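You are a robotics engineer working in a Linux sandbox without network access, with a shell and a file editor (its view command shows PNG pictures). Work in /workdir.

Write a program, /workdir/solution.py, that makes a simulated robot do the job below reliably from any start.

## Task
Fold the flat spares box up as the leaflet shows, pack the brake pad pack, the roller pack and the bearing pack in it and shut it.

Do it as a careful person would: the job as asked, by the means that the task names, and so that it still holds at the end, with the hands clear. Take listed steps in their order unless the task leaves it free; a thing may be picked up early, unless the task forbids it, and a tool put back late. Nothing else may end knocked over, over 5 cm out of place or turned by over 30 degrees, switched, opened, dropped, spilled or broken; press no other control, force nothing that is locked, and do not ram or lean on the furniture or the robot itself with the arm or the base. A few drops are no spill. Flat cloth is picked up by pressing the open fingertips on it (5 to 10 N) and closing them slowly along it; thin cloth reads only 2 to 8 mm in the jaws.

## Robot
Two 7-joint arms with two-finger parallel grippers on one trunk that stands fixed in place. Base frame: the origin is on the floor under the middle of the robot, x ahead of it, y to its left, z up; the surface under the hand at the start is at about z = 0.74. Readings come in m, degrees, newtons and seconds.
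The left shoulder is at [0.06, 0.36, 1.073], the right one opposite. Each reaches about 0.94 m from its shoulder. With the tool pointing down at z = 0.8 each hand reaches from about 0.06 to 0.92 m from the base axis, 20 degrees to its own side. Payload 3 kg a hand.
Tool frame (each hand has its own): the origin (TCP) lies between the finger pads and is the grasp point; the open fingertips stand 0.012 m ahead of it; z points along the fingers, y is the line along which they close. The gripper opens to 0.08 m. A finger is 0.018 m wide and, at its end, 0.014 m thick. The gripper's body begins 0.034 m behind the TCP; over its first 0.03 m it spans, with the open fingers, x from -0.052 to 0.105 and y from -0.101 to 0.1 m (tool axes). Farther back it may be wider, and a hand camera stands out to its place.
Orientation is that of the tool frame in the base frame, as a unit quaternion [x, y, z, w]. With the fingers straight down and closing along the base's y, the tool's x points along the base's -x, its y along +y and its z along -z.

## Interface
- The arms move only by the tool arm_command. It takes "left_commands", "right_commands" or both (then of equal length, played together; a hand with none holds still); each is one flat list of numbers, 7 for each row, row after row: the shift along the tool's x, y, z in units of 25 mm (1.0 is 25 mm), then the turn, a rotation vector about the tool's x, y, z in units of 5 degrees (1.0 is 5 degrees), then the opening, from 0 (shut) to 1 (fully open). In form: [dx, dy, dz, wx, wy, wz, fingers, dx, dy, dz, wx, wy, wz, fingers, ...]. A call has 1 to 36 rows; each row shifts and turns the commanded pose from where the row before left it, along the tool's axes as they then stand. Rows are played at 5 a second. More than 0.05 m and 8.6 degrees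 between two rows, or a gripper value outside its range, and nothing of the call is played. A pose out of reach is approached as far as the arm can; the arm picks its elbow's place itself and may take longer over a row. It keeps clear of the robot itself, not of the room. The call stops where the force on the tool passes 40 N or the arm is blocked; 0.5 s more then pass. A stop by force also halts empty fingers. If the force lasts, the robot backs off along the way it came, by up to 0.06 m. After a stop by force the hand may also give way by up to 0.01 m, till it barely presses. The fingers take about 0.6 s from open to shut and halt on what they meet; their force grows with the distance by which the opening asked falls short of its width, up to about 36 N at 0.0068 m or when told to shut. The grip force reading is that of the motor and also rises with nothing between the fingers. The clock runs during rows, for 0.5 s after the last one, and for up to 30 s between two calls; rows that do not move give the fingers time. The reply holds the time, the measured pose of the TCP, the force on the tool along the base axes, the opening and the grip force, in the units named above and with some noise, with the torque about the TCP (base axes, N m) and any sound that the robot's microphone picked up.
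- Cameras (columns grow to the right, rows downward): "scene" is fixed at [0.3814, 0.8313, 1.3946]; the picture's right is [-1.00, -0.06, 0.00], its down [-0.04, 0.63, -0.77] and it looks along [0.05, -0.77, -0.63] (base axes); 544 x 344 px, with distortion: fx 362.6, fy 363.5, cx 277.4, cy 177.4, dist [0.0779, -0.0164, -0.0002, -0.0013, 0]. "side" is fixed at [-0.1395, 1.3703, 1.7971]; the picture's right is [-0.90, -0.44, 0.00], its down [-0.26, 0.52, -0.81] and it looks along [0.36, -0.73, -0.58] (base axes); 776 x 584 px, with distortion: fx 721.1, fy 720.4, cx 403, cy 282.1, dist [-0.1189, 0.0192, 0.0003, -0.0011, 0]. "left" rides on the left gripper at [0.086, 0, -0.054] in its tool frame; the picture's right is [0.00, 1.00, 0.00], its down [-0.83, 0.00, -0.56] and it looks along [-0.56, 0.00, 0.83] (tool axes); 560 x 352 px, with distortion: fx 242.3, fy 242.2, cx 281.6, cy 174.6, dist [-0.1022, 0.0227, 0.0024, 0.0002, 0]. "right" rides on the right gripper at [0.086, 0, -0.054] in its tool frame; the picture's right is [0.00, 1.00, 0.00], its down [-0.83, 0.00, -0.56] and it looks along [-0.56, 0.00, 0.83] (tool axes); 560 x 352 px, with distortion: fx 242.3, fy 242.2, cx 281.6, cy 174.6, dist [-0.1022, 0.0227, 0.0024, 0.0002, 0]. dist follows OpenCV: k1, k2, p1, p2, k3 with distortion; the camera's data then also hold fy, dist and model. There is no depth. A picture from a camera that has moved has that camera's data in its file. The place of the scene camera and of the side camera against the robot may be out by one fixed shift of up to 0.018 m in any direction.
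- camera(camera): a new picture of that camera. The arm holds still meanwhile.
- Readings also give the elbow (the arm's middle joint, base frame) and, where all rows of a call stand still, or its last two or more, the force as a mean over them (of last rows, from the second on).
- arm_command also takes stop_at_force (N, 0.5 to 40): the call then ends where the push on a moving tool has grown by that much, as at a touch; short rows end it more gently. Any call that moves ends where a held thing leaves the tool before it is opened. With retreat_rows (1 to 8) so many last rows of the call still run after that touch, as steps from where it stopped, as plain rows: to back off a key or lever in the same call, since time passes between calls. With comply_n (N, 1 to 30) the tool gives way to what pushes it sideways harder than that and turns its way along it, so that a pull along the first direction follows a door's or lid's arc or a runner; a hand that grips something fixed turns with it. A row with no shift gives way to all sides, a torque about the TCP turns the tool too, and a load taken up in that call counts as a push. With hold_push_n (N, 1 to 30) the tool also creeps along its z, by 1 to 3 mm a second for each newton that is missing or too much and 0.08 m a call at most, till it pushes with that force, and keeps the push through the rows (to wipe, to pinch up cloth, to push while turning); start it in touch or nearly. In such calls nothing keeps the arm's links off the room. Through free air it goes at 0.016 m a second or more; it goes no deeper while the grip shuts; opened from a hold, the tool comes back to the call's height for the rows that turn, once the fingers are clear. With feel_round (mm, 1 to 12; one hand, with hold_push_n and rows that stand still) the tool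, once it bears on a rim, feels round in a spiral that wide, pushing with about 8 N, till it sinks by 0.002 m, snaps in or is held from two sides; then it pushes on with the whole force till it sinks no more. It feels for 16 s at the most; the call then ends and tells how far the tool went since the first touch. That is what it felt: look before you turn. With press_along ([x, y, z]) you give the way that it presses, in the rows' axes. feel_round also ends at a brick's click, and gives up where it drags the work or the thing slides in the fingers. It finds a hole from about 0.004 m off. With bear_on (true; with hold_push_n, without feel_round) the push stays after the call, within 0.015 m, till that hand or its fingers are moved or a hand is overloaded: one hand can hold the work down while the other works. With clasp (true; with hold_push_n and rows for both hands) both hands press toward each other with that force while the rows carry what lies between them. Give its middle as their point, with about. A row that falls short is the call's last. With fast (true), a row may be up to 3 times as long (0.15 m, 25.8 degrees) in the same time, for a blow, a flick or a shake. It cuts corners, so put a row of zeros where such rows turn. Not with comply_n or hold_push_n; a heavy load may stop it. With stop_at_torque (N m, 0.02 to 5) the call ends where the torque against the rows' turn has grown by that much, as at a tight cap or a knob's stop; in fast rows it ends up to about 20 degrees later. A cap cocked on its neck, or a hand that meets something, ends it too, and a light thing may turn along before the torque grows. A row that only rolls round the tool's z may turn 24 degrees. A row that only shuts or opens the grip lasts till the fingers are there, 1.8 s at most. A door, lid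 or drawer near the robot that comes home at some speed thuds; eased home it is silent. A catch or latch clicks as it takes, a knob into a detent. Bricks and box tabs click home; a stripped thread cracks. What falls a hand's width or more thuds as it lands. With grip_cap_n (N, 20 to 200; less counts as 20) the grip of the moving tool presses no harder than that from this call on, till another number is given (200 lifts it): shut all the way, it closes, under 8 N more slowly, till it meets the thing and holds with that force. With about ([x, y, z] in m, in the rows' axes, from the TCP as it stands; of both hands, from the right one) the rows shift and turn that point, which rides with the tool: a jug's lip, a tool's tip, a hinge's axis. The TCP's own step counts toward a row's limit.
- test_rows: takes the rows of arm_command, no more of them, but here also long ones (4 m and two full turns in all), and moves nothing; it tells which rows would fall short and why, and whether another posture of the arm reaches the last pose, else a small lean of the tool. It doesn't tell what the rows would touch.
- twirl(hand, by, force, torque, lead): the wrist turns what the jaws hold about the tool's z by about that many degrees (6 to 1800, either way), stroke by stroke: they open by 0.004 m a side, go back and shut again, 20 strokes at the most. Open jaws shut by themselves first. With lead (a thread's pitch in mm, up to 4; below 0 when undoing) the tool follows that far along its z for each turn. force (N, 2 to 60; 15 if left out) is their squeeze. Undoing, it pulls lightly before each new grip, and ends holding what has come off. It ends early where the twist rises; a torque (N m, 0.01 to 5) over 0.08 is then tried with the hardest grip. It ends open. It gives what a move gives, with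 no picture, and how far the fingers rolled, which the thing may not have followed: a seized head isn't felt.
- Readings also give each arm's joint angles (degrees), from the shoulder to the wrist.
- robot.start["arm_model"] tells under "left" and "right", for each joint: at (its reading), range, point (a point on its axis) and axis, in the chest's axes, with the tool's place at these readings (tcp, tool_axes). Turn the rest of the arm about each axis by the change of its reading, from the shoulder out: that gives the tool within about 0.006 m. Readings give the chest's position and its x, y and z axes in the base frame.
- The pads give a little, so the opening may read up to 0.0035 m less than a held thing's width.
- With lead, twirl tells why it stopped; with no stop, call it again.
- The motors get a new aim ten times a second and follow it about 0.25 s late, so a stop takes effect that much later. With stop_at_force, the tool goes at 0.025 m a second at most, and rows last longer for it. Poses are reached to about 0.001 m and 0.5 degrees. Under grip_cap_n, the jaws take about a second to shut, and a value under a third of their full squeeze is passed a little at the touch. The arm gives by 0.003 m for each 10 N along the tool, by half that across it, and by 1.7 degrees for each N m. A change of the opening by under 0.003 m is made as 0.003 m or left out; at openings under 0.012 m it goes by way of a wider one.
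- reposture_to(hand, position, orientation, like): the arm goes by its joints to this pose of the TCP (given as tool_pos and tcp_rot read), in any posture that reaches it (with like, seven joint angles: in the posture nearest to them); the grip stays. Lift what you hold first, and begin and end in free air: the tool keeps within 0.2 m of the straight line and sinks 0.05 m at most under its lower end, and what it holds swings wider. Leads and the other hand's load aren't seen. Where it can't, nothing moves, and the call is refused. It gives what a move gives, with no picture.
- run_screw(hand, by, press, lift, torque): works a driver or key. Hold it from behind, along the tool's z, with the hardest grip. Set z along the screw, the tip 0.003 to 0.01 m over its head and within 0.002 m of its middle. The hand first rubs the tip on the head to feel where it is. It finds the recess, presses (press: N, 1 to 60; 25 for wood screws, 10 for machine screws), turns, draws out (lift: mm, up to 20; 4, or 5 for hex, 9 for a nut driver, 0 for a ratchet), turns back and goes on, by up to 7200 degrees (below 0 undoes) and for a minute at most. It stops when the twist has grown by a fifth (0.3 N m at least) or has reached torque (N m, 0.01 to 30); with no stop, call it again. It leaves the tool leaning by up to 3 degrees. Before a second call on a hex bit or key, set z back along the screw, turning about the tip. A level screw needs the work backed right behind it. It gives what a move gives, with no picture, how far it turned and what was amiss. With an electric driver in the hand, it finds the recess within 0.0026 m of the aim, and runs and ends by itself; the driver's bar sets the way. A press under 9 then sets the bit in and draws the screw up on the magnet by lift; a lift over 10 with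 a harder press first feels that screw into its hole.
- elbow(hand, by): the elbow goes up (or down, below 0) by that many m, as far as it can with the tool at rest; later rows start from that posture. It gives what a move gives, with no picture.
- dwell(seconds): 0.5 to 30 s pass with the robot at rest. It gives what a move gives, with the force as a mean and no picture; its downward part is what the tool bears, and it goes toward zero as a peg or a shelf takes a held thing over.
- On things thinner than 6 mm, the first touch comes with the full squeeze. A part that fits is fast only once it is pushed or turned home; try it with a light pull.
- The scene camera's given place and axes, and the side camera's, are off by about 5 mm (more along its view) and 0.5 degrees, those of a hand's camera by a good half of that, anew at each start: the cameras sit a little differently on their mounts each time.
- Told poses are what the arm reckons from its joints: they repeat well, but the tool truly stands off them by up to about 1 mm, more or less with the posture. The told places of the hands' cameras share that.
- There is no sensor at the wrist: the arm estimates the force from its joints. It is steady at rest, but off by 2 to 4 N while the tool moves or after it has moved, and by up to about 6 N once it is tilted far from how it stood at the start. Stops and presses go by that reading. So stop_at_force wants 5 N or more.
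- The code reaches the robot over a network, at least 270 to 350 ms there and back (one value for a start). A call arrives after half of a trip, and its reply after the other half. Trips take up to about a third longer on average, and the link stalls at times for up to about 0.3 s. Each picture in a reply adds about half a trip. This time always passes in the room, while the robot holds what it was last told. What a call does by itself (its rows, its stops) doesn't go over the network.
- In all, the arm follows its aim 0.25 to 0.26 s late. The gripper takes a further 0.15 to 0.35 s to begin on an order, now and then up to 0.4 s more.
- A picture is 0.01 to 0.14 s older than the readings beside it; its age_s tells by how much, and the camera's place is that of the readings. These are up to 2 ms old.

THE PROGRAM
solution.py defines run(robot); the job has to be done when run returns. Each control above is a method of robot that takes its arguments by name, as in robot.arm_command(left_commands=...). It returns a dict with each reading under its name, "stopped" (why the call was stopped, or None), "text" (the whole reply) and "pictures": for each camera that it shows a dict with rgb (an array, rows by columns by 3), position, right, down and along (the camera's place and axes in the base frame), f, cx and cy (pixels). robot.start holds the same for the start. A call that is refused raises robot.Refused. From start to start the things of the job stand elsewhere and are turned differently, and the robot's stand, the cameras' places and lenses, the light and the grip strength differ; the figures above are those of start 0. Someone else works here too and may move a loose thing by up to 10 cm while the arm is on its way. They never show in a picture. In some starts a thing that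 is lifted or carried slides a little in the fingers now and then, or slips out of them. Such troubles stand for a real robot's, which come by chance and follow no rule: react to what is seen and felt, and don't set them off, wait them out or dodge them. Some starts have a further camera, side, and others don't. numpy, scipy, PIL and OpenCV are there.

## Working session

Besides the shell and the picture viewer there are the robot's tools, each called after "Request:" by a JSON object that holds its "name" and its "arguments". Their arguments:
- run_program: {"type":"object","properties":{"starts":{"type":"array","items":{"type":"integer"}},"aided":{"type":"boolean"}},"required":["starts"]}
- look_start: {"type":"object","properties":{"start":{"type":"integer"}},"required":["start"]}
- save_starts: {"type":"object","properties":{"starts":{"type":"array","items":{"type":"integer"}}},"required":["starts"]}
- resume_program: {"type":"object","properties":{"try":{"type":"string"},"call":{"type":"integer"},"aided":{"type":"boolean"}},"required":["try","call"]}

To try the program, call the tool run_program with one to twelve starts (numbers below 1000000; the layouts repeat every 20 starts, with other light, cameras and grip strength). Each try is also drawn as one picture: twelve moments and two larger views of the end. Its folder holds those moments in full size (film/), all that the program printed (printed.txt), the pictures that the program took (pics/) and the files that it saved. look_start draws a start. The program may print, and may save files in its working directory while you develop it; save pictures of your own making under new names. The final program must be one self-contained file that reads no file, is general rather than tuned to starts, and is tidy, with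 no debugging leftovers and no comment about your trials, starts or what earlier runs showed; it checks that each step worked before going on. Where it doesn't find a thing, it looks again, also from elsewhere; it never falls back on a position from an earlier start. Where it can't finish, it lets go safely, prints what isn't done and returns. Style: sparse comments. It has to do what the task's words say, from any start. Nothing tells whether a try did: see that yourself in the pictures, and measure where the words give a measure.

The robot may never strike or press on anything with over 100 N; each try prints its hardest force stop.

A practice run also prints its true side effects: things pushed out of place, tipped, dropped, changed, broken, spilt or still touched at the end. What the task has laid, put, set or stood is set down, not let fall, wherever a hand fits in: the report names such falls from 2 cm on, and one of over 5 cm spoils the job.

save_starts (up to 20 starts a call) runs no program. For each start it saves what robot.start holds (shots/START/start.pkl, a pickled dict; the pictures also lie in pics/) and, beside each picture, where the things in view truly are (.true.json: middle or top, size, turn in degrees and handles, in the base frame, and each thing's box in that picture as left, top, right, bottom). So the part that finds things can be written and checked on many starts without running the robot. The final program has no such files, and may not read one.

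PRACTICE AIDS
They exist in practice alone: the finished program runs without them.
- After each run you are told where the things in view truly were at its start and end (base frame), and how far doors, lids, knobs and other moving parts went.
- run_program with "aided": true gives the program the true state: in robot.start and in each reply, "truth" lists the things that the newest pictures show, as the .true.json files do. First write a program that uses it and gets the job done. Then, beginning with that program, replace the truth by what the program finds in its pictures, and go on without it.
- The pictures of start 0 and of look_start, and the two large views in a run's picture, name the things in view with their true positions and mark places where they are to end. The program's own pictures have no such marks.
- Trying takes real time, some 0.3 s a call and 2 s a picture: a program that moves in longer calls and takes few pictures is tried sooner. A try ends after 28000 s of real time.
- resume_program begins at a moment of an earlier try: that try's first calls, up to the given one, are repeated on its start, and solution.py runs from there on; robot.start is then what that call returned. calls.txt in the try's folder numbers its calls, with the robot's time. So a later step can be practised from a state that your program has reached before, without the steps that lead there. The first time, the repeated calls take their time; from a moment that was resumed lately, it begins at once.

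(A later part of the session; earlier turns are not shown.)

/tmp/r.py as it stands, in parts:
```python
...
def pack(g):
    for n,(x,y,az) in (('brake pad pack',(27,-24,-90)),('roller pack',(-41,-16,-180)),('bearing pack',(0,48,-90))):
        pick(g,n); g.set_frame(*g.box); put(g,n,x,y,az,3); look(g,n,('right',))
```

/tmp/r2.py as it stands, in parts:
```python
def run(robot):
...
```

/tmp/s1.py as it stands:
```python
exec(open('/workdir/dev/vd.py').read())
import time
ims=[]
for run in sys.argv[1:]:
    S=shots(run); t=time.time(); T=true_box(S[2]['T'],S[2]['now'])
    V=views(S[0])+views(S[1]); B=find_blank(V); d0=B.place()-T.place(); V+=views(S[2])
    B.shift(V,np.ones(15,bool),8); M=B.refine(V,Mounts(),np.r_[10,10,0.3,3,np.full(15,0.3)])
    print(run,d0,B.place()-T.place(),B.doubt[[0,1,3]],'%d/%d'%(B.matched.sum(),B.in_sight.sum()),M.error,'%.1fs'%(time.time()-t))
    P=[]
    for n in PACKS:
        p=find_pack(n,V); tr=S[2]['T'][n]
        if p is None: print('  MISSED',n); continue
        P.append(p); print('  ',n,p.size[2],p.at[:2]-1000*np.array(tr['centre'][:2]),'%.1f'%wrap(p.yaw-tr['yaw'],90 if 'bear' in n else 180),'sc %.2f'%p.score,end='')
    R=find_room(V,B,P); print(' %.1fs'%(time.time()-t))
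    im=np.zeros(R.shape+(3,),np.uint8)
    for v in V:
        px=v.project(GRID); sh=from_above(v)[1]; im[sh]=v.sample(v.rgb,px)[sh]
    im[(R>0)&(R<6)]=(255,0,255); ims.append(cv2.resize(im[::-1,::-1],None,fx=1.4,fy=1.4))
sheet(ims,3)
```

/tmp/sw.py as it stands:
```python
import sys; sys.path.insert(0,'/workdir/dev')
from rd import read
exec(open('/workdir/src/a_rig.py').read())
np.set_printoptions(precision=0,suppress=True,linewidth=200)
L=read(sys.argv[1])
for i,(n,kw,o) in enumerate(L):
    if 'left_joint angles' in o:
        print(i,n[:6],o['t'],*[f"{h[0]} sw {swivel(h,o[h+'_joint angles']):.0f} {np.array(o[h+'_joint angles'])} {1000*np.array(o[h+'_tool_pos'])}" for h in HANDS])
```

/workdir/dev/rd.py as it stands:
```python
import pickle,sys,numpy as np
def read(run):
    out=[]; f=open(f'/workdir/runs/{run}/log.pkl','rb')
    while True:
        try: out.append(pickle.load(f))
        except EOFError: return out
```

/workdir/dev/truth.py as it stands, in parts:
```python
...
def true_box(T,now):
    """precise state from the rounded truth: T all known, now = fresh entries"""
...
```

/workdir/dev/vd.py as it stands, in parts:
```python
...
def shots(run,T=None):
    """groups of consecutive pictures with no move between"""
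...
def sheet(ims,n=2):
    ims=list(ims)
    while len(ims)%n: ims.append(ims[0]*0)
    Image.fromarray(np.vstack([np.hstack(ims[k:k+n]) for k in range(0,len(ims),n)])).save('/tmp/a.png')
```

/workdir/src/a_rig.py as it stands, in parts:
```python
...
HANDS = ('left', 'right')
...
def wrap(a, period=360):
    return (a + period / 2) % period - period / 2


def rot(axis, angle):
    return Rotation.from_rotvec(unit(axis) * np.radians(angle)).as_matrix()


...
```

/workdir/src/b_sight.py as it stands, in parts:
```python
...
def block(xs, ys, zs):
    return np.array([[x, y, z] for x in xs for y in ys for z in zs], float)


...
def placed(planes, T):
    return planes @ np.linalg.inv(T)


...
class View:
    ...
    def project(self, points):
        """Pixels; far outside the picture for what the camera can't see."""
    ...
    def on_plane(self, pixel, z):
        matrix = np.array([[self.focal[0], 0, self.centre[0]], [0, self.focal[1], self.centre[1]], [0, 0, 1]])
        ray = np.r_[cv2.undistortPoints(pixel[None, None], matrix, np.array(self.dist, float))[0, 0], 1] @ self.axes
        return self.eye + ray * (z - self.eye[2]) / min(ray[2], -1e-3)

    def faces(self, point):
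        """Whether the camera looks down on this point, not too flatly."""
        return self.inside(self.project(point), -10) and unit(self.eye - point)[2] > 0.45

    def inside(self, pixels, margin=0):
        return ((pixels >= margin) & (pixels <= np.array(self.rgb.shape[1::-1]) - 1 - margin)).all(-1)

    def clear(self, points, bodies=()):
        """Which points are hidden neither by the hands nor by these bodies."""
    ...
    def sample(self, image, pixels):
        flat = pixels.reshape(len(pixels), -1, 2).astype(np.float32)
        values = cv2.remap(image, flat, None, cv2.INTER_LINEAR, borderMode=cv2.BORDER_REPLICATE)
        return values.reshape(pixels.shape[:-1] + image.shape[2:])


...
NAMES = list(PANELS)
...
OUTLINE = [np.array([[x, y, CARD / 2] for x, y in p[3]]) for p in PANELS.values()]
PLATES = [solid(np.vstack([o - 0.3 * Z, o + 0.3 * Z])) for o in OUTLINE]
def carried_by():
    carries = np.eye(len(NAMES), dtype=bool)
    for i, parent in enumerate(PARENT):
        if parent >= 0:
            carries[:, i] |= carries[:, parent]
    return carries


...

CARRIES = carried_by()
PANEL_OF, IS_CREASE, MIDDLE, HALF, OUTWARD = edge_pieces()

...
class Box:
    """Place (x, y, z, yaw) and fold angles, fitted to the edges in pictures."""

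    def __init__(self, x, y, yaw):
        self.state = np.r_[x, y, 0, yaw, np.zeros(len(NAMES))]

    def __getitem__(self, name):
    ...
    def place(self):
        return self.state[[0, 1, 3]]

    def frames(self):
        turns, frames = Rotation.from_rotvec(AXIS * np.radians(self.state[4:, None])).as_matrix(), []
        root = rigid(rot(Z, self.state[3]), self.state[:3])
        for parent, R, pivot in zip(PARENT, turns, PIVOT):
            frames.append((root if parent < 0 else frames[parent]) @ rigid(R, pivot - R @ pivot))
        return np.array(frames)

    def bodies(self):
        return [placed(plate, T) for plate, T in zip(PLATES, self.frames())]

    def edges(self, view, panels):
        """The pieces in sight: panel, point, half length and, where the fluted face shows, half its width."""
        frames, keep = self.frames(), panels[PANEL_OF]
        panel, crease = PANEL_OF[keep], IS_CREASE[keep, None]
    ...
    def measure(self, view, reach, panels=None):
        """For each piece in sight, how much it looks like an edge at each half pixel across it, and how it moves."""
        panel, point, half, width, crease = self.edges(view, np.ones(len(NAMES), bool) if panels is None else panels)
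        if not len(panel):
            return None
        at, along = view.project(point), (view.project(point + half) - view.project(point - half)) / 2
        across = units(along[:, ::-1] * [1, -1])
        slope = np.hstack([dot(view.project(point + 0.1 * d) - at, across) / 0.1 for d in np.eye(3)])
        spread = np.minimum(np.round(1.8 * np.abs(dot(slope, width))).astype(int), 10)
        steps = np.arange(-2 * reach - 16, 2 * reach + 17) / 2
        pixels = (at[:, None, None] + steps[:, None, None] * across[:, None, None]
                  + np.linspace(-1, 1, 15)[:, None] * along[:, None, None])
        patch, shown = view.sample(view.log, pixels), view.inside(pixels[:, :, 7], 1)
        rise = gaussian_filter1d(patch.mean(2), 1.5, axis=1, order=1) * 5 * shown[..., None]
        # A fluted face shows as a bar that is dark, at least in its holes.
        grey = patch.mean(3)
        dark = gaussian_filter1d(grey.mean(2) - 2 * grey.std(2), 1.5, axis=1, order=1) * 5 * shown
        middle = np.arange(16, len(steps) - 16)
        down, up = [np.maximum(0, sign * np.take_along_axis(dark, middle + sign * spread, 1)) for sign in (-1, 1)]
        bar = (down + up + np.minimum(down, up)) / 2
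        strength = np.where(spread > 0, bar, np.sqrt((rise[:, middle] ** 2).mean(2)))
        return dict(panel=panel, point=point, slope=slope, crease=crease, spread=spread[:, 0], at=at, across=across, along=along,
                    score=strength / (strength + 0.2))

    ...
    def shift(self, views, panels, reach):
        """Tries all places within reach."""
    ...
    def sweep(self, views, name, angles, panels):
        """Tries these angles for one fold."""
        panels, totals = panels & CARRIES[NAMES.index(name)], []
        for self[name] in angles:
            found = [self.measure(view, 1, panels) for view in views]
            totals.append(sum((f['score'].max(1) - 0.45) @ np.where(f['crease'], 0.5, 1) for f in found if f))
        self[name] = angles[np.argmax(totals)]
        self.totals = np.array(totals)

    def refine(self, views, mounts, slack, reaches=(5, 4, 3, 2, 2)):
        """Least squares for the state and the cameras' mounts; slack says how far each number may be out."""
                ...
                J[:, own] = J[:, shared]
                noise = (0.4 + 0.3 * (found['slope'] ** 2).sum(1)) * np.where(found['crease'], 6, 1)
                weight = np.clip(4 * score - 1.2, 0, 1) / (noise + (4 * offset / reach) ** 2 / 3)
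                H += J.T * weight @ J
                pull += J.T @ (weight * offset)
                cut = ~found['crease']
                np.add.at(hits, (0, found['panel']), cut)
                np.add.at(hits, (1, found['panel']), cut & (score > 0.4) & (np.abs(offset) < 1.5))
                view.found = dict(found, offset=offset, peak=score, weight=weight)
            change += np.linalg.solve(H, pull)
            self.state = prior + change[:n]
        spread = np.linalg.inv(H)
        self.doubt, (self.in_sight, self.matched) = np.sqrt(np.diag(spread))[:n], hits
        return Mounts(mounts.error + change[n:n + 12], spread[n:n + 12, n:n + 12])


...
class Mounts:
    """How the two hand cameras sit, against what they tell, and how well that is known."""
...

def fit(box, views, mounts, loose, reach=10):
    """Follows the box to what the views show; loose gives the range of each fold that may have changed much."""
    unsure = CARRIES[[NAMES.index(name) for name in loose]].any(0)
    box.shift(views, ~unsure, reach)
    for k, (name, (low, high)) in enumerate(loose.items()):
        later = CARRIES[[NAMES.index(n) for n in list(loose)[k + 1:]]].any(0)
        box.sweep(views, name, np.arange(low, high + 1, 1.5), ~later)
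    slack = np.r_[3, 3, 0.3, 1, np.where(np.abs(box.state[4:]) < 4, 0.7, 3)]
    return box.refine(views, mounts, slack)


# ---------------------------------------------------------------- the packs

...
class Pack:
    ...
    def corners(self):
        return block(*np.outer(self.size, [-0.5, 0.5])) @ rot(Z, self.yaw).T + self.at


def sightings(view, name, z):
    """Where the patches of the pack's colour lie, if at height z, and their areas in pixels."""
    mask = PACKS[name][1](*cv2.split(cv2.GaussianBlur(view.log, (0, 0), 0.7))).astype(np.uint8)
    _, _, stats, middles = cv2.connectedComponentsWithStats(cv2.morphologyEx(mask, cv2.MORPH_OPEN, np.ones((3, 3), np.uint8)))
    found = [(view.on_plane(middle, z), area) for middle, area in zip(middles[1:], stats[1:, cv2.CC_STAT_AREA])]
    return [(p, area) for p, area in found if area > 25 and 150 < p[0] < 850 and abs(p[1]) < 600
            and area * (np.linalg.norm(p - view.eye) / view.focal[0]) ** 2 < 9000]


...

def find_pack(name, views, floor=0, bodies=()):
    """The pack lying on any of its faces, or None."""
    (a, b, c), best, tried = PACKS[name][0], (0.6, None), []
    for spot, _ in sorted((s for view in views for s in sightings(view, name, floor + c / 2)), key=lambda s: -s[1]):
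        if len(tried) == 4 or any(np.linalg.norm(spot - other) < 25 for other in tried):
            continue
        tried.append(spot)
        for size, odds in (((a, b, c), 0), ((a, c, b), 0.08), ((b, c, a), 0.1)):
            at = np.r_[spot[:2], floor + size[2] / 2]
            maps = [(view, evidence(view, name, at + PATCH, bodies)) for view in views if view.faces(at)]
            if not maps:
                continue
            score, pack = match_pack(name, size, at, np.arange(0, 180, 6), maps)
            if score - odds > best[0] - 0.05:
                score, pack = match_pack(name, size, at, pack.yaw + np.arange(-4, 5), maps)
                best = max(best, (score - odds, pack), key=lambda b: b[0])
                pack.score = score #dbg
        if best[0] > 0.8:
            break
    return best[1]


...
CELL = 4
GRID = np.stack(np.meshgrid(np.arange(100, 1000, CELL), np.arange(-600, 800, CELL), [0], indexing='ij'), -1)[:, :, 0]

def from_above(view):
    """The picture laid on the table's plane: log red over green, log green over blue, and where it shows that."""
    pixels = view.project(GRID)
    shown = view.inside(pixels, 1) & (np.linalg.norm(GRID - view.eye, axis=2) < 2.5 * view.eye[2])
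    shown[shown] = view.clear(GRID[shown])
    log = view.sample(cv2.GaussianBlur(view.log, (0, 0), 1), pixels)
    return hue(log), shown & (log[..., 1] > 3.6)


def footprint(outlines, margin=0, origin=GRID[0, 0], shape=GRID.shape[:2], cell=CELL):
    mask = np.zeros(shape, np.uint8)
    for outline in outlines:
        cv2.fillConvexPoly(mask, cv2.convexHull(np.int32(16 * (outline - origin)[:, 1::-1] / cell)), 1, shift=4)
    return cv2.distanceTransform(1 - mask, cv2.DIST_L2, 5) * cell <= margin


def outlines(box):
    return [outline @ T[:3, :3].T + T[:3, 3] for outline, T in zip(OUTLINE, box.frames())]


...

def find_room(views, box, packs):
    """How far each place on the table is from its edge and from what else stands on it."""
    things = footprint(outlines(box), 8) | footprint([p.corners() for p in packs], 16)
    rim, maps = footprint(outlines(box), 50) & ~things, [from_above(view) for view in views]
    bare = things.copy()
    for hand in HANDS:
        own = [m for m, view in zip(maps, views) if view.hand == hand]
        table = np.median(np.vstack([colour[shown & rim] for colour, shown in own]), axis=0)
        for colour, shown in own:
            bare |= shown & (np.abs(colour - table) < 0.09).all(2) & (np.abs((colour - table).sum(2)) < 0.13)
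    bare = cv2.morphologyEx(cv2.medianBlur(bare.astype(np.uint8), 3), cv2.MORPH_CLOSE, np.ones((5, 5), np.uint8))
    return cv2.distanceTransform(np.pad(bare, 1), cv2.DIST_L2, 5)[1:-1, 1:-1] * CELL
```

```bash
cd /workdir; sed -i 's/if best\[0\] > 0.8:/if best[0] > 0.7:/' src/b_sight.py; sed -i 's/fx=1.4,fy=1.4/fx=0.8,fy=0.8/; s/sheet(ims,3)/sheet(ims,4)/' /tmp/s1.py; python3 /tmp/s1.py 068_start{1,3,4,6,9,10,12}
```

```text
068_start1 [-4.  -1.7 -0.8] [-0.2 -0.2 -0.1] [0.5 0.5 0.1] 591/597 [ 0.1  2.3  1.  -0.3 -0.   0.2  1.2 -0.5  6.2  0.1  0.   0.4] 0.8s
   brake pad pack 21.0 [ 358.1 -250.2] -15.0 sc 0.79   roller pack 20.0 [-1.3 -1.1] -2.0 sc 0.81   bearing pack 19.0 [ 0.3 -0.7] 2.0 sc 0.78 3.2s
068_start3 [4.2 0.8 0.5] [ 0.3  0.8 -0.1] [0.5 0.5 0.1] 606/649 [-0.3 -1.  -0.1  0.3  0.1 -0.   0.1  0.8  2.3 -0.2 -0.   0.2] 0.8s
   brake pad pack 21.0 [ 0.7 -0.7] 0.0 sc 0.83   roller pack 20.0 [1. 1.] 1.0 sc 0.72   bearing pack 19.0 [0.8 0.1] -1.0 sc 0.89 4.3s
068_start4 [ 1.5 -0.3 -0.8] [0.4 1.4 0. ] [0.5 0.5 0.1] 602/616 [ 1.   0.9  1.1  0.3  0.3 -0.   1.4  2.5  1.   0.4 -0.1 -0.1] 0.8s
   brake pad pack 21.0 [0.8 0.3] -3.0 sc 0.77   roller pack 20.0 [0.9 0.1] -1.0 sc 0.75   bearing pack 19.0 [0.4 0.8] -1.0 sc 0.82 2.6s
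068_start6 [-2.  -0.6 -0.7] [-0.3  0.1 -0. ] [0.5 0.5 0.1] 596/617 [ 0.7 -0.7 -1.6 -0.2  0.   0.1 -1.4  2.6  2.4 -0.3  0.  -0. ] 0.8s
   brake pad pack 21.0 [-0.5  0. ] 1.0 sc 0.82   roller pack 20.0 [-1.2 -0.7] 1.0 sc 0.74   bearing pack 19.0 [-1.9 -1. ] -1.0 sc 0.94 3.1s
068_start9 [ 0.5  2.9 -1. ] [-0.8 -0.1 -0.2] [0.5 0.5 0.1] 615/637 [-1.1 -2.4 -2.2  0.1 -0.  -0.2  0.   3.2 -3.6 -0.2 -0.1 -0.1] 0.8s
   brake pad pack 21.0 [ 222.2 -300.8] 41.0 sc 0.77   roller pack 20.0 [-2.2 -1.4] -3.0 sc 0.77   bearing pack 19.0 [-0.9 -0.1] 0.0 sc 0.87 3.9s
068_start10 [0.6 4.6 0.4] [-0.4 -0.  -0.2] [0.5 0.5 0.1] 549/589 [ 0.6 -1.4 -1.6  0.2 -0.1  0.3 -2.3  0.8 -0.5  0.1 -0.1 -0. ] 0.7s
   brake pad pack 21.0 [-0.7 -0.8] 1.0 sc 0.80   roller pack 20.0 [-0.5 -0.3] -2.0 sc 0.83   bearing pack 19.0 [-0.6 -1.3] -1.0 sc 0.85 3.4s
068_start12 [-2.3 -4.3  0.9] [-1.2  0.8  0.1] [0.5 0.5 0.1] 569/587 [ 0.7  2.6 -4.6 -0.2  0.3  0.3 -0.6  0.   4.4  0.2  0.2  0. ] 0.8s
   brake pad pack 21.0 [-1.7 -1.1] 0.0 sc 0.77   roller pack 20.0 [-0.5  0.2] -2.0 sc 0.78   bearing pack 19.0 [-0.4  1.8] 1.0 sc 0.84 3.4s
```

View /tmp/a.png

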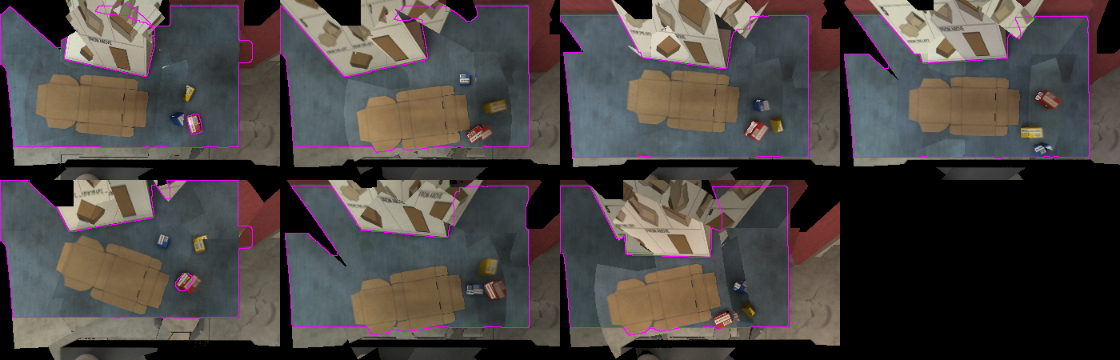

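```bash
cd /workdir; python3 - <<'EOF'
s=open('src/b_sight.py').read()
a=s.index("def find_room(")
s=s[:a]+'''class Table:
    """The table's top as far as it was seen, and how far each place on it is from its edge and from the leaflet."""

    def __init__(self, views, box):
        self.bare, maps = footprint(outlines(box), 8), [from_above(view) for view in views]
        rim = footprint(outlines(box), 50) & ~self.bare
        for hand in HANDS:
            own = [m for m, view in zip(maps, views) if view.hand == hand]
            usual = np.median(np.vstack([colour[shown & rim] for colour, shown in own]), axis=0)
            for colour, shown in own:
                self.bare |= shown & (np.abs(colour - usual) < 0.09).all(2) & (np.abs((colour - usual).sum(2)) < 0.13)
        _, labels = cv2.connectedComponents(cv2.medianBlur(self.bare.astype(np.uint8), 5))
        self.top = footprint([GRID[labels == labels[cells(box.state)]]])

    def room(self, packs):
        bare = self.top & (self.bare | footprint([pack.corners() for pack in packs], 22))
        bare = cv2.morphologyEx(cv2.medianBlur(bare.astype(np.uint8), 3), cv2.MORPH_CLOSE, np.ones((5, 5), np.uint8))
        return cv2.distanceTransform(np.pad(bare, 1), cv2.DIST_L2, 5)[1:-1, 1:-1] * CELL
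'''
s=s.replace('''def from_above(view):''','''def cells(points):
    index = np.round((np.asarray(points)[..., :2] - GRID[0, 0, :2]) / CELL).astype(int)
    return tuple(np.clip(index, 0, np.array(GRID.shape[:2]) - 1).T)


def from_above(view):''')
s=s.replace("def find_pack(name, views, floor=0, bodies=()):\n    \"\"\"The pack lying on any of its faces, or None.\"\"\"","def find_pack(name, views, area, floor=0, bodies=()):\n    \"\"\"The pack lying in this area on any of its faces, or None.\"\"\"")
s=s.replace("if len(tried) == 4 or any(","if len(tried) == 4 or not area[cells(spot)] or any(")
s=s.replace('''    return [(p, area) for p, area in found if area > 25 and 150 < p[0] < 850 and abs(p[1]) < 600
            and area * (np.linalg.norm(p - view.eye) / view.focal[0]) ** 2 < 9000]''','''    return [(p, count) for p, count in found if 25 < count < 9000 * (view.focal[0] / np.linalg.norm(p - view.eye)) ** 2]''')
s=s.replace("found = [(view.on_plane(middle, z), area) for middle, area in zip(","found = [(view.on_plane(middle, z), count) for middle, count in zip(")
open('src/b_sight.py','w').write(s)
t=open('/tmp/s1.py').read()
t=t.replace("    P=[]\n","    P=[]; TB=Table(V,B)\n").replace("find_pack(n,V)","find_pack(n,V,TB.top)").replace("R=find_room(V,B,P); print(' %.1fs'%(time.time()-t))","R=TB.room(P); print(' %.1fs'%(time.time()-t),'near',GRID[np.argmax(R[:,cells([0,-20])[1]]>0),0,0]); import pickle; pickle.dump((B.place(),[(p.name,p.at,p.yaw,p.size) for p in P],R,TB.top,S[2]['T']),open('/tmp/room_%s.pkl'%run.split('start')[1],'wb'))")
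t=t.replace("    print(run,d0,","    print(run,end=' ');0 and print(run,d0,").replace("print('  ',n,p.size[2]","print('  ',p.size[2]")
open('/tmp/s1.py','w').write(t)
EOF
python3 /tmp/s1.py 067_start{0,5,7,8,11,16} 068_start{1,3,4,6,9,10,12}; sed -n 1,141p dev/model.py | grep -n -i -E "leaflet|cam|stalk|def " 
```

```text
067_start0    21.0 [ 0.  -0.8] 0.0 sc 0.86   20.0 [ 0.4 -1.9] -1.0 sc 0.77   19.0 [-1.  -0.5] 0.0 sc 0.84 5.3s near 212
067_start5    21.0 [ 1.6 -0.2] -2.0 sc 0.75   20.0 [1.2 0.1] -1.0 sc 0.73   19.0 [0.9 0.6] 1.0 sc 0.84 5.0s near 264
067_start7    21.0 [1.3 1. ] -1.0 sc 0.84   20.0 [-0.4 -0.2] 3.0 sc 0.75   19.0 [-0.3  0.1] -1.0 sc 0.89 3.7s near 264
067_start8    21.0 [-1.6 -1.3] 0.0 sc 0.77   20.0 [-1.4 -0.9] 2.0 sc 0.81   19.0 [-1.1 -0.4] -1.0 sc 0.88 3.5s near 264
067_start11    21.0 [0.4 1.3] -1.0 sc 0.83   20.0 [-0.7  0.5] 0.0 sc 0.85   19.0 [0.4 2.2] 0.0 sc 0.87 4.4s near 360
067_start16    21.0 [0.  0.6] 1.0 sc 0.78   20.0 [0.9 2.1] -1.0 sc 0.77   19.0 [1.3 0. ] 0.0 sc 0.76 4.2s near 312
068_start1    21.0 [-1.  -1.1] 0.0 sc 0.82   20.0 [-1.3 -1.1] -2.0 sc 0.81   19.0 [ 0.3 -0.7] 2.0 sc 0.78 3.2s near 264
068_start3    21.0 [ 0.7 -0.7] 0.0 sc 0.83   20.0 [1. 1.] 1.0 sc 0.72   19.0 [0.8 0.1] -1.0 sc 0.89 4.4s near 264
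068_start4    21.0 [0.8 0.3] -3.0 sc 0.77   20.0 [0.9 0.1] -1.0 sc 0.75   19.0 [0.4 0.8] -1.0 sc 0.82 2.6s near 212
068_start6    21.0 [-0.5  0. ] 1.0 sc 0.82   20.0 [-1.2 -0.7] 1.0 sc 0.74   19.0 [-1.9 -1. ] -1.0 sc 0.94 3.2s near 208
068_start9    21.0 [-1.4 -0.3] 1.0 sc 0.80   20.0 [-2.2 -1.4] -3.0 sc 0.77   19.0 [-0.9 -0.1] 0.0 sc 0.87 4.6s near 308
068_start10    21.0 [-0.7 -0.8] 1.0 sc 0.80   20.0 [-0.5 -0.3] -2.0 sc 0.83   19.0 [-0.6 -1.3] -1.0 sc 0.85 3.4s near 264
068_start12    21.0 [-1.7 -1.1] 0.0 sc 0.77   20.0 [-0.5  0.2] -2.0 sc 0.78   19.0 [-0.4  1.8] 1.0 sc 0.84 3.2s near 256
6:def unit(v):
8:def rot(axis,deg): return Rot.from_rotvec(unit(axis)*np.radians(deg)).as_matrix()
9:def T_(R=np.eye(3),p=(0,0,0)):
11:def dh(a,d,al,th):
17:def panda(q): return np.radians([q[0],q[1],q[2],-q[3],q[4],180-q[5],q[6]+45])
20:def frames(h,q):
25:def swivel(h,F):
29:def ik(h,p,R,q0,sw=None,it=60):
42:def cyl(a,b,r,n=12):
46:def boxp(x,y,z): return np.array([[a,b,c] for a in x for b in y for c in z],float)
47:def cat(*a): return np.vstack(a)
49:def arm_shapes(h):
60:       ('cam',7,boxp([-14,14],[-20,20],[-28,0])@np.array([[.827,0,.562],[0,1,0],[-.562,0,.827]])+[86,0,-54]),
61:       ('stalk',7,cyl([30,0,-97],[90,0,-72],6,6))]
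66:def mir(P): return [(-x,y) for x,y in P]
67:def sym(P): return P+mir(P)[::-1]
83:def panel_T(ang,TB=np.eye(4)):
89:def panel_pts(o): return np.array([[x,y,z] for x,y in o for z in(0,TH)],float)
90:def leaflet_pts():
93:def cdist(A,B):
98:    def __init__(s):
101:        s.shapes+=[('E.leaflet','leaf',0,leaflet_pts()),('E.table','table',0,boxp([260,1100],[-450,900],[700,740]))]
106:    def set(s,q,gap,ang,TB,TL):
114:    def dists(s,A,B,lim=60):
123:    def world(s,i): return s.shapes[i][3]@s.T[i][:3,:3].T+s.T[i][:3,3]
124:    def render(s,eye,at,f=900,size=(640,480),skip=()):
```

```bash
cd /workdir; python3 /tmp/sw.py 056_start2 | awk 'NR%9==1' | cut -c1-170; python3 /tmp/sw.py 063_start2 | awk 'NR%8==1' | cut -c1-170;  python3 /tmp/sw.py 064_start2 | awk 'NR%3==1' | cut -c1-170; grep -n -i -E "heard|click" runs/060_start2/printed.txt | head; python3 - <<'EOF'
import sys; sys.path.insert(0,'/workdir/dev')
from rd import read
for n,kw,o in read('060_start2'):
    if 'click' in o.get('text',''): print({k:v for k,v in o.items() if k in('heard','sound','stopped')}, list(o))
EOF
```

```text
0 start 42.7 l sw -3 [ 11. -25.   6. 166.  22.  35. -77.] [397. 248. 951.] r sw 0 [ 31.   3.   2. 136.  18.  39. -86.] [479. -61. 952.]
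13 arm_co 66.0 l sw 52 [-30.  65.  59. 109. -80.  53. -98.] [612. 108. 761.] r sw 37 [ -7.  49.  50. 128. -97.  36.  96.] [406.  40. 757.]
23 arm_co 90.4 l sw 55 [-36.  64.  64. 121. -70.  56. -96.] [513.  88. 775.] r sw 37 [ -6.  49.  50. 128. -97.  36.  95.] [404.  40. 757.]
36 arm_co 117.4 l sw 58 [ -35.   68.   64.  120.  -64.   59. -100.] [488.  78. 757.] r sw 41 [-12.  48.  58. 138. -68.  40.  89.] [289.  11. 763.]
45 arm_co 135.4 l sw 58 [ -34.   68.   64.  119.  -64.   59. -100.] [493.  79. 757.] r sw 40 [-11.  48.  57. 138. -68.  39.  88.] [291.  10. 760.]
59 arm_co 168.5 l sw 32 [-77.  32.  92. 153. -53.  42. -18.] [424. 207. 882.] r sw 58 [-45.  66.  63. 129. -81.  46. -28.] [ 492. -115.  756.]
72 arm_co 210.3 l sw 17 [-31.  23.  50. 136. -34.  33. -33.] [522. 177. 849.] r sw 58 [-54.  60.  78. 134. -69.  53. -33.] [ 492. -115.  860.]
85 arm_co 244.7 l sw 9 [-13.  25.  19. 155. -43.  -2. -31.] [421. 223. 756.] r sw 53 [-28.  58.  67. 133. -78.  53.  -7.] [392. -15. 789.]
96 arm_co 267.2 l sw 9 [-13.  25.  19. 155. -43.  -2. -31.] [421. 223. 756.] r sw 50 [-40.  59.  61. 129. -81.  55. -24.] [ 500. -148.  755.]
105 arm_co 284.3 l sw 9 [-13.  25.  19. 155. -43.  -2. -31.] [421. 224. 756.] r sw 50 [-39.  58.  61. 129. -81.  55. -24.] [ 500. -147.  754.]
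117 arm_co 322.6 l sw 9 [-13.  25.  19. 155. -43.  -2. -31.] [421. 223. 756.] r sw 39 [-46.  44.  65. 134. -63.  44.  54.] [ 503. -161.  820.]
128 arm_co 358.0 l sw 22 [-99.  23. 109. 160. -29.  27. -41.] [422. 222. 901.] r sw 54 [-46.  55.  80. 130. -66.  61. -27.] [488. -86. 881.]
0 start 518.4 l sw 58 [-68.  60.  77. 132. -74.  62. -98.] [545. 270. 842.] r sw 29 [ 13.  40.  49. 111. -58.  39.  62.] [405. 190. 881.]
12 arm_co 536.1 l sw 52 [-75.  55.  67. 152. -90.  55.   5.] [398. 300. 759.] r sw 48 [  2.  65.  53.  99. -62.  48. -33.] [475. 139. 755.]
20 arm_co 548.3 l sw 52 [-76.  55.  66. 153. -92.  54.   5.] [393. 311. 754.] r sw 48 [  2.  65.  53.  99. -62.  48. -33.] [476. 140. 755.]
31 arm_co 578.9 l sw 61 [-118.   65.  114.  163.  -60.   72.  -19.] [376. 351. 953.] r sw 47 [ -8.  50.  70. 102. -48.  63. -38.] [478. 137. 952.]
46 arm_co 604.1 l sw 61 [-118.   64.  114.  163.  -60.   72.  -19.] [376. 352. 953.] r sw 31 [-49.  38.  52. 146. -76.  30.  -2.] [ 439. -238.  762.]
57 arm_co 622.5 l sw 61 [-118.   64.  114.  163.  -60.   72.  -19.] [376. 352. 953.] r sw 28 [-26.  50.  38. 108. -47.  39.  31.] [ 661. -240.  762.]
68 arm_co 640.9 l sw 61 [-118.   65.  114.  163.  -60.   72.  -19.] [376. 352. 952.] r sw 29 [-43.  42.  44. 130. -60.  32.   5.] [ 554. -287.  761.]
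0 start 652.3 l sw 61 [-118.   65.  114.  163.  -60.   72.  -19.] [376. 352. 953.] r sw 39 [-20.  42.  68. 118. -50.  55. -22.] [475.  38. 902.]
5 arm_co 660.8 l sw 50 [-87.  51.  68. 160. -17.  11. -88.] [441. 267. 835.] r sw 45 [-43.  54.  57. 133. -63.  26. -36.] [ 494. -110.  784.]
14 arm_co 672.4 l sw 34 [-38.  37.  65. 147.  -4.  -3. -61.] [473.  40. 876.] r sw 54 [-59.  59.  65. 138. -55.  28. -52.] [ 500. -151.  818.]
5:palm0 fw 90 wt 80 iw 99 sides 89 89 ears -1 -1 [ 1.3 -0.3 10.5] [-3.4 -1.5 25.3] gap 10.4 5.1 click, click
6:palm-1 fw 90 wt 80 iw 99 sides 89 89 ears -1 -1 [ 1.4 -0.3 11.9] [-4.2 -2.5 28.5] gap 10.4 5.0 click, click
7:palm-3 fw 90 wt 82 iw 98 sides 89 89 ears -1 -1 [ 1.4 -0.3 13.3] [-5.8 -3.6 33.7] gap 10.4 5.6 click, click
8:wait fw 90 wt 84 iw 95 sides 89 89 ears -1 -1 [ 1.6 -0.2 13. ] [-4.9 -3.  32.9] gap 10.4 5.4 click, click
9:eased fw 90 wt 84 iw 96 sides 89 89 ears -1 -1 [ 1.4 -0.8  1.2] [1.6 3.8 2.9] gap 9.6 2.4 click, click
10:open fw 90 wt 83 iw 96 sides 89 89 ears -1 -1 [ 1.2 -0.9  1.5] [ 0.7  0.1 -1.9] gap 23.4 0.0 click, click
11:up fw 90 wt 83 iw 96 sides 89 89 ears -1 -1 [ 1.  -2.3  0.1] [ 1.   0.6 -0.2] gap 45.5 0.1 click, click
{'stopped': None, 'heard': 'click, click'} ['stopped', 'text', 't', 'left_tool_pos', 'left_tcp_rot', 'left_contact_force', 'left_torque', 'left_finger_gap', 'left_grip_force', 'left_joint angles', 'left_elbow', 'right_tool_pos', 'right_tcp_rot', 'right_contact_force', 'right_torque', 'right_finger_gap', 'right_grip_force', 'right_joint angles', 'right_elbow', "right joints allow a turn about the tool's z of", 'chest position', 'chest axes', 'heard', 'truth', 'pictures']
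```

```bash
cd /workdir; python3 - <<'EOF'
s=open('src/b_sight.py').read()
a=s.index("# ---------------------------------------------------------------- the packs")
s=s[:a]
s=s.replace('''def fit(box, views, mounts, loose, reach=10):
    """Follows the box to what the views show; loose gives the range of each fold that may have changed much."""
    unsure = CARRIES[[NAMES.index(name) for name in loose]].any(0)
    box.shift(views, ~unsure, reach)
    for k, (name, (low, high)) in enumerate(loose.items()):
        later = CARRIES[[NAMES.index(n) for n in list(loose)[k + 1:]]].any(0)
        box.sweep(views, name, np.arange(low, high + 1, 1.5), ~later)
    slack = np.r_[3, 3, 0.3, 1, np.where(np.abs(box.state[4:]) < 4, 0.7, 3)]
    return box.refine(views, mounts, slack)
''','''def fit(box, views, mounts, loose, reach=10):
    """The box as the views show it; loose gives the angle or the range of each fold that may have changed much."""
    box, ranges = box.copy(), {name: span for name, span in loose.items() if np.size(span) == 2}
    for name in loose.keys() - ranges.keys():
        box[name] = loose[name]
    box.shift(views, ~carried(ranges), reach)
    for k, (name, (low, high)) in enumerate(ranges.items()):
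        box.sweep(views, name, np.arange(low, high + 1, 1.5), ~carried(list(ranges)[k + 1:]))
    box.refine(views, mounts, np.r_[3, 3, 0.3, 1, np.where(np.abs(box.state[4:]) < 4, 0.7, 3)])
    return box
''')
s=s.replace('''CARRIES = carried_by()
''','''def carried(names):
    return CARRIES[[NAMES.index(name) for name in names]].any(0)


CARRIES = carried_by()
''')
s=s.replace('''    def __init__(self, x, y, yaw):
        self.state = np.r_[x, y, 0, yaw, np.zeros(len(NAMES))]
''','''    def __init__(self, x, y, yaw, folds=np.zeros(len(NAMES))):
        self.state = np.r_[x, y, 0, yaw, folds]
        self.doubt = self.in_sight = self.matched = None

    def copy(self, place=None):
        return Box(*(self.place() if place is None else place), self.state[4:])

    def sure(self):
        return self.matched.sum() > max(20, 0.6 * self.in_sight.sum()) and self.doubt[:2].max() < 2
''')
s=s.replace('''    def bodies(self):
        return [placed(plate, T) for plate, T in zip(PLATES, self.frames())]
''','''    def bodies(self):
        return [placed(plate, T) for plate, T in zip(PLATES, self.frames())]

    def outlines(self):
        return [outline @ T[:3, :3].T + T[:3, 3] for outline, T in zip(OUTLINE, self.frames())]
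''')
s=s.replace("        self.totals = np.array(totals)\n","")
s=s.replace("                view.found = dict(found, offset=offset, peak=score, weight=weight)\n","")
s=s.replace("""        return dict(panel=panel, point=point, slope=slope, crease=crease, spread=spread[:, 0], at=at, across=across, along=along,
                    score=strength / (strength + 0.2))""","""        return dict(panel=panel, point=point, slope=slope, crease=crease, score=strength / (strength + 0.2))""")
s+='''# ---------------------------------------------------------------- the table and what lies on it

CELL, FINE = 4, 1.5
GRID = np.stack(np.meshgrid(np.arange(100, 1000, CELL), np.arange(-600, 800, CELL), [0], indexing='ij'), -1)[:, :, 0]
PATCH = FINE * np.stack(np.meshgrid(np.arange(-66, 67), np.arange(-66, 67), [0], indexing='ij'), -1)[:, :, 0]
# Size, and a test for the pack's colour in log red, green and blue.
PACKS = {
    'brake pad pack': ((80, 50, 21), lambda r, g, b: r - g > 0.52),
    'roller pack': ((68, 46, 20), lambda r, g, b: g - b > 0.68),
    'bearing pack': ((48, 48, 19), lambda r, g, b: (b - r > 0.4) & (b - g > 0.19)),
}


def cells(points):
    index = np.round((np.asarray(points)[..., :2] - GRID[0, 0, :2]) / CELL).astype(int)
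    return tuple(np.moveaxis(np.clip(index, 0, np.array(GRID.shape[:2]) - 1), -1, 0))


def hue(log):
    return log[..., :2] - log[..., 1:]


def is_card(colour):
    return (np.abs(colour - [0.21, 0.35]) < [0.13, 0.17]).all(-1)


def distance(mask, cell=CELL):
    return cv2.distanceTransform(np.uint8(~mask), cv2.DIST_L2, 5) * cell


def footprint(bodies, origin=GRID[0, 0], shape=GRID.shape[:2], cell=CELL):
    mask = np.zeros(shape, np.uint8)
    for points in bodies:
        cv2.fillConvexPoly(mask, cv2.convexHull(np.int32(16 * (points - origin)[:, 1::-1] / cell)), 1, shift=4)
    return mask > 0


def from_above(view):
    """The picture's colours laid on the table's plane, and where it shows that."""
    pixels = view.project(GRID)
    shown = view.inside(pixels, 1) & (np.linalg.norm(GRID - view.eye, axis=2) < 2.5 * view.eye[2])
    shown[shown] = view.clear(GRID[shown])
    log = view.sample(cv2.GaussianBlur(view.log, (0, 0), 1), pixels)
    return hue(log), shown & (log[..., 1] > 3.6)


def match_outline(maps, bodies, at, yaws, cell, half):
    """Slides and turns the outline of bodies(yaw), seen as if near at, over each view's map of evidence.

    Gives the best score, from -1 to 1, the yaw and the cell."""
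    best = -1, 0, (0, 0)
    for yaw in yaws:
        total, weight, parts = 0, 0, bodies(yaw)
        for view, score in maps:
            shadows = [view.eye + (p - view.eye) * (at[2] - view.eye[2]) / np.minimum(p[:, 2:] - view.eye[2], -30)
                       for p in parts]
            shape = footprint(shadows, at - half * cell, (2 * half + 1,) * 2, cell)
            rim = distance(shape, 1) <= 4
            mould = np.float32(2.0 * shape - rim) / rim.sum()
            total = total + cv2.matchTemplate(np.float32(score), np.float32(mould), cv2.TM_CCORR)
            weight = weight + cv2.matchTemplate(np.float32(score != 0), np.float32(abs(mould)), cv2.TM_CCORR)
        total /= np.maximum(weight, 0.85)
        best = max(best, (total.max(), yaw, np.unravel_index(total.argmax(), total.shape)))
    return best


def find_box(views, like, turn):
    """Roughly where a box folded like this one is, turned from it by up to turn; or None."""
    maps = [(view, np.pad(shown * np.where(is_card(colour), 1, -1), 100))
            for view, (colour, shown) in zip(views, map(from_above, views))]
    x, y, yaw = like.place()
    score, yaw, cell = match_outline(maps, lambda a: like.copy((x, y, a)).outlines(), np.array([x, y, 0]),
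                                     yaw + np.arange(-turn, turn + 1, 3), CELL, 100)
    log('find_box', score, yaw, GRID[cell]) #dbg
    return like.copy((*GRID[cell][:2], yaw)) if score > 0.5 else None


class Table:
    """The table's top as far as it was seen; how far each place is from its edge, and from the leaflet."""

    def __init__(self, views, box):
        card, maps = distance(footprint(box.outlines())), [from_above(view) for view in views]
        bare, beside = np.zeros(card.shape, bool), (card > 8) & (card < 50)
        for hand in HANDS:
            own = [m for m, view in zip(maps, views) if view.hand == hand]
            usual = np.median(np.vstack([colour[shown & beside] for colour, shown in own]), axis=0)
            for colour, shown in own:
                bare |= shown & (np.abs(colour - usual) < 0.09).all(2) & (np.abs((colour - usual).sum(2)) < 0.13)
        bare = cv2.medianBlur(np.uint8(bare | (card <= 8)), 5)
        labels = cv2.connectedComponents(bare)[1]
        self.top = footprint([GRID[(labels == labels[cells(box.state)]) & (card > 8)]])
        self.near, self.from_edge = GRID[self.top][:, 0].min(), distance(~self.top)
        _, labels, stats, _ = cv2.connectedComponentsWithStats(
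            cv2.morphologyEx(np.uint8(self.top & (bare == 0)), cv2.MORPH_OPEN, np.ones((5, 5), np.uint8)))
        leaflet = (labels > 0) & (stats[labels, cv2.CC_STAT_AREA] * CELL ** 2 > 160 ** 2)
        self.from_leaflet = np.minimum(distance(leaflet), 1000) - distance(~leaflet)


class Pack:
    """A pack as it lies: its middle, its yaw and its size along its own axes."""

    def __init__(self, name, at, yaw, size):
        self.name, self.at, self.yaw, self.size = name, np.array(at, float), yaw, np.array(size, float)

    def corners(self):
        return block(*np.outer(self.size, [-0.5, 0.5])) @ rot(Z, self.yaw).T + self.at


def sightings(view, name, z):
    """Where the patches of the pack's colour lie, if at height z, and how many pixels they have."""
    mask = np.uint8(PACKS[name][1](*cv2.split(cv2.GaussianBlur(view.log, (0, 0), 0.7))))
    _, _, stats, middles = cv2.connectedComponentsWithStats(cv2.morphologyEx(mask, cv2.MORPH_OPEN, np.ones((3, 3), np.uint8)))
    found = [(view.on_plane(middle, z), count) for middle, count in zip(middles[1:], stats[1:, cv2.CC_STAT_AREA])]
    return [(p, count) for p, count in found if 25 < count < 9000 * (view.focal[0] / np.linalg.norm(p - view.eye)) ** 2]


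def evidence(view, name, points, bodies):
    """How much the picture speaks for the pack at these points: its colour does most, labels and glare less."""
    pixels = view.project(points)
    shown = view.inside(pixels, 1)
    shown[shown] = view.clear(points[shown], bodies)
    log = view.sample(view.log, pixels)
    colour, light = hue(log), log[..., 1]
    tests = {n: test(*cv2.split(log)) for n, (_, test) in PACKS.items()}
    plain = shown & ~np.any(list(tests.values()), 0)
    card, score = plain & is_card(colour), np.where(plain, 0.7, -1)
    for ground, alike, brighter in ((card, 0.09, np.inf), (plain & ~card & (light < 5.2), 0.13, 0.3)):
        if ground.sum() > 1500:
            score[(np.abs(colour - np.median(colour[ground], 0)) < alike).all(-1)
                  & (light < np.median(light[ground]) + brighter)] = -1
    return np.where(tests[name], 1.2, score) * shown


def find_pack(name, views, area, floor=0, bodies=()):
    """The pack, lying in this area on any of its faces; or None."""
    (a, b, c), best, found, tried = PACKS[name][0], 0.55, None, []
    for spot, _ in sorted((s for view in views for s in sightings(view, name, floor + c / 2)), key=lambda s: -s[1]):
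        if best > 0.7 or len(tried) == 4 or not area[cells(spot)] or any(np.linalg.norm(spot - p) < 25 for p in tried):
            continue
        tried.append(spot)
        for size, odds in (((a, b, c), 0), ((a, c, b), 0.1), ((b, c, a), 0.12)):
            at, yaw = np.r_[spot[:2], floor + size[2] / 2], 0
            maps = [(view, evidence(view, name, at + PATCH, bodies)) for view in views if view.faces(at)]
            if not maps or best > 0.8:
                continue
            for turns in (np.arange(0, 180, 6), np.arange(-4, 5)):
                score, yaw, cell = match_outline(maps, lambda w: [Pack(name, at, w, size).corners()], at, yaw + turns, FINE, 44)
            if score - odds > best:
                best, found = score - odds, Pack(name, at + PATCH[44:, 44:][cell], yaw, size)
                found.score = score #dbg
    return found
'''
open('src/b_sight.py','w').write(s)
EOF
cat > /tmp/s1.py <<'EOF'
exec(open('/workdir/dev/vd.py').read())
import time,pickle
log=lambda *a: print(*a,end=' ')
ims=[]
for run in sys.argv[1:]:
    S=shots(run); t=time.time(); T=true_box(S[2]['T'],S[2]['now'])
    V=views(S[0])+views(S[1]); B=find_box(V,Box(450,150,0),60); d0=B.place()-T.place(); V+=views(S[2])
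    B.shift(V,np.ones(15,bool),8); M=B.refine(V,Mounts(),np.r_[10,10,0.3,3,np.full(15,0.3)])
    print(run,d0,B.place()-T.place(),'%.1fs'%(time.time()-t),end='')
    P=[]; TB=Table(V,B)
    for n in PACKS:
        p=find_pack(n,V,TB.top); tr=S[2]['T'][n]
        if p is None: print('  MISSED',n); continue
        P.append(p); print(' |%.0f %.1f %.0f %.2f'%(p.size[2],np.linalg.norm(p.at[:2]-1000*np.array(tr['centre'][:2])),wrap(p.yaw-tr['yaw'],90 if 'bear' in n else 180),p.score),end='')
    print(' %.1fs'%(time.time()-t),'near',TB.near)
    pickle.dump((B.place(),[(p.name,p.at,p.yaw,p.size) for p in P],TB.__dict__,S[2]['T']),open('/tmp/room_%s.pkl'%run.split('start')[1],'wb'))
    im=np.zeros(TB.top.shape+(3,),np.uint8)
    for v in V:
        px=v.project(GRID); sh=from_above(v)[1]; im[sh]=v.sample(v.rgb,px)[sh]
    im[TB.from_edge==4]=(255,0,255); im[abs(TB.from_leaflet)<5]=(0,255,0); ims.append(cv2.resize(im[::-1,::-1],None,fx=0.8,fy=0.8,interpolation=cv2.INTER_AREA))
sheet(ims,4)
EOF
python3 /tmp/s1.py 067_start{0,5,7,8,11,16} 068_start{1,3,4,6,9,10,12}
```

```text
find_box 0.92831224 30.0 [420 104   0] 067_start0 [-4.3  3.2  1.7] [-1.1 -0.1  0. ] 1.6s |21 0.9 0 0.86 |20 1.1 -1 0.77 |19 1.1 0 0.84 4.9s near 192
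find_box 0.9456228 -6.0 [440 104   0] 067_start5 [ 0.7 -0.  -0.3] [0.5 0.9 0. ] 1.5s |21 1.6 -2 0.75 |20 1.2 -1 0.73 |19 1.1 1 0.84 5.0s near 260
find_box 0.94040525 -33.0 [464 184   0] 067_start7 [-2.4 -1.  -0.8] [ 0.2  1.  -0. ] 1.5s |21 1.7 -1 0.84 |20 0.5 3 0.75 |19 0.3 -1 0.89 3.2s near 260
find_box 0.939016 -15.0 [432 324   0] 067_start8 [-1.1 -1.  -1.1] [-0.3 -0.4 -0.1] 1.5s |21 2.0 0 0.77 |20 1.6 2 0.81 |19 1.2 -1 0.88 3.1s near 260
find_box 0.9403646 -27.0 [536 152   0] 067_start11 [-2.1  2.1  0.7] [-0.2  1.6 -0. ] 1.5s |21 1.3 -1 0.83 |20 0.9 0 0.85 |19 2.3 0 0.87 3.5s near 360
find_box 0.8926887 -6.0 [564 112   0] 067_start16 [2.4 0.4 1.2] [0.2 0.7 0.1] 1.6s |21 0.6 1 0.78 |20 2.3 -1 0.77 |19 1.3 0 0.76 4.9s near 312
find_box 0.91503054 -6.0 [464 264   0] 068_start1 [-4.   2.3 -0.8] [-0.2 -0.2 -0.1] 1.5s |21 1.5 0 0.81 |20 1.7 -2 0.81 |19 0.8 2 0.78 3.2s near 260
find_box 0.92533 6.0 [412  56   0] 068_start3 [ 0.2  0.8 -1.5] [ 0.3  0.8 -0.1] 1.5s |21 0.9 0 0.83 |20 1.4 1 0.72 |19 0.9 -1 0.89 3.9s near 248
find_box 0.93011314 -6.0 [492 104   0] 068_start4 [ 1.5 -0.3 -0.8] [0.4 1.4 0. ] 1.5s |21 0.8 -3 0.77 |20 0.9 -1 0.75 |19 0.9 -1 0.82 3.0s near 212
find_box 0.90132695 0.0 [464 104   0] 068_start6 [-2.   3.4  1.3] [-0.3  0.1 -0. ] 1.4s |21 0.5 1 0.82 |20 1.4 1 0.74 |19 2.1 -1 0.94 3.2s near 208
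find_box 0.9277666 -21.0 [504 168   0] 068_start9 [ 0.5  2.9 -2. ] [-0.8 -0.1 -0.2] 1.5s |21 1.4 1 0.80 |20 2.6 -3 0.77 |19 0.9 0 0.87 3.9s near 308
find_box 0.93265736 9.0 [408  88   0] 068_start10 [ 0.6  4.6 -0.6] [-0.4 -0.  -0.2] 1.4s |21 1.1 1 0.80 |20 0.6 -2 0.83 |19 1.5 -1 0.85 2.8s near 256
find_box 0.912578 12.0 [412 204   0] 068_start12 [-2.3 -0.3  0.9] [-1.2  0.8  0.1] 1.5s |21 2.0 0 0.77 |20 0.5 -2 0.78 |19 1.9 1 0.84 3.6s near 256
```

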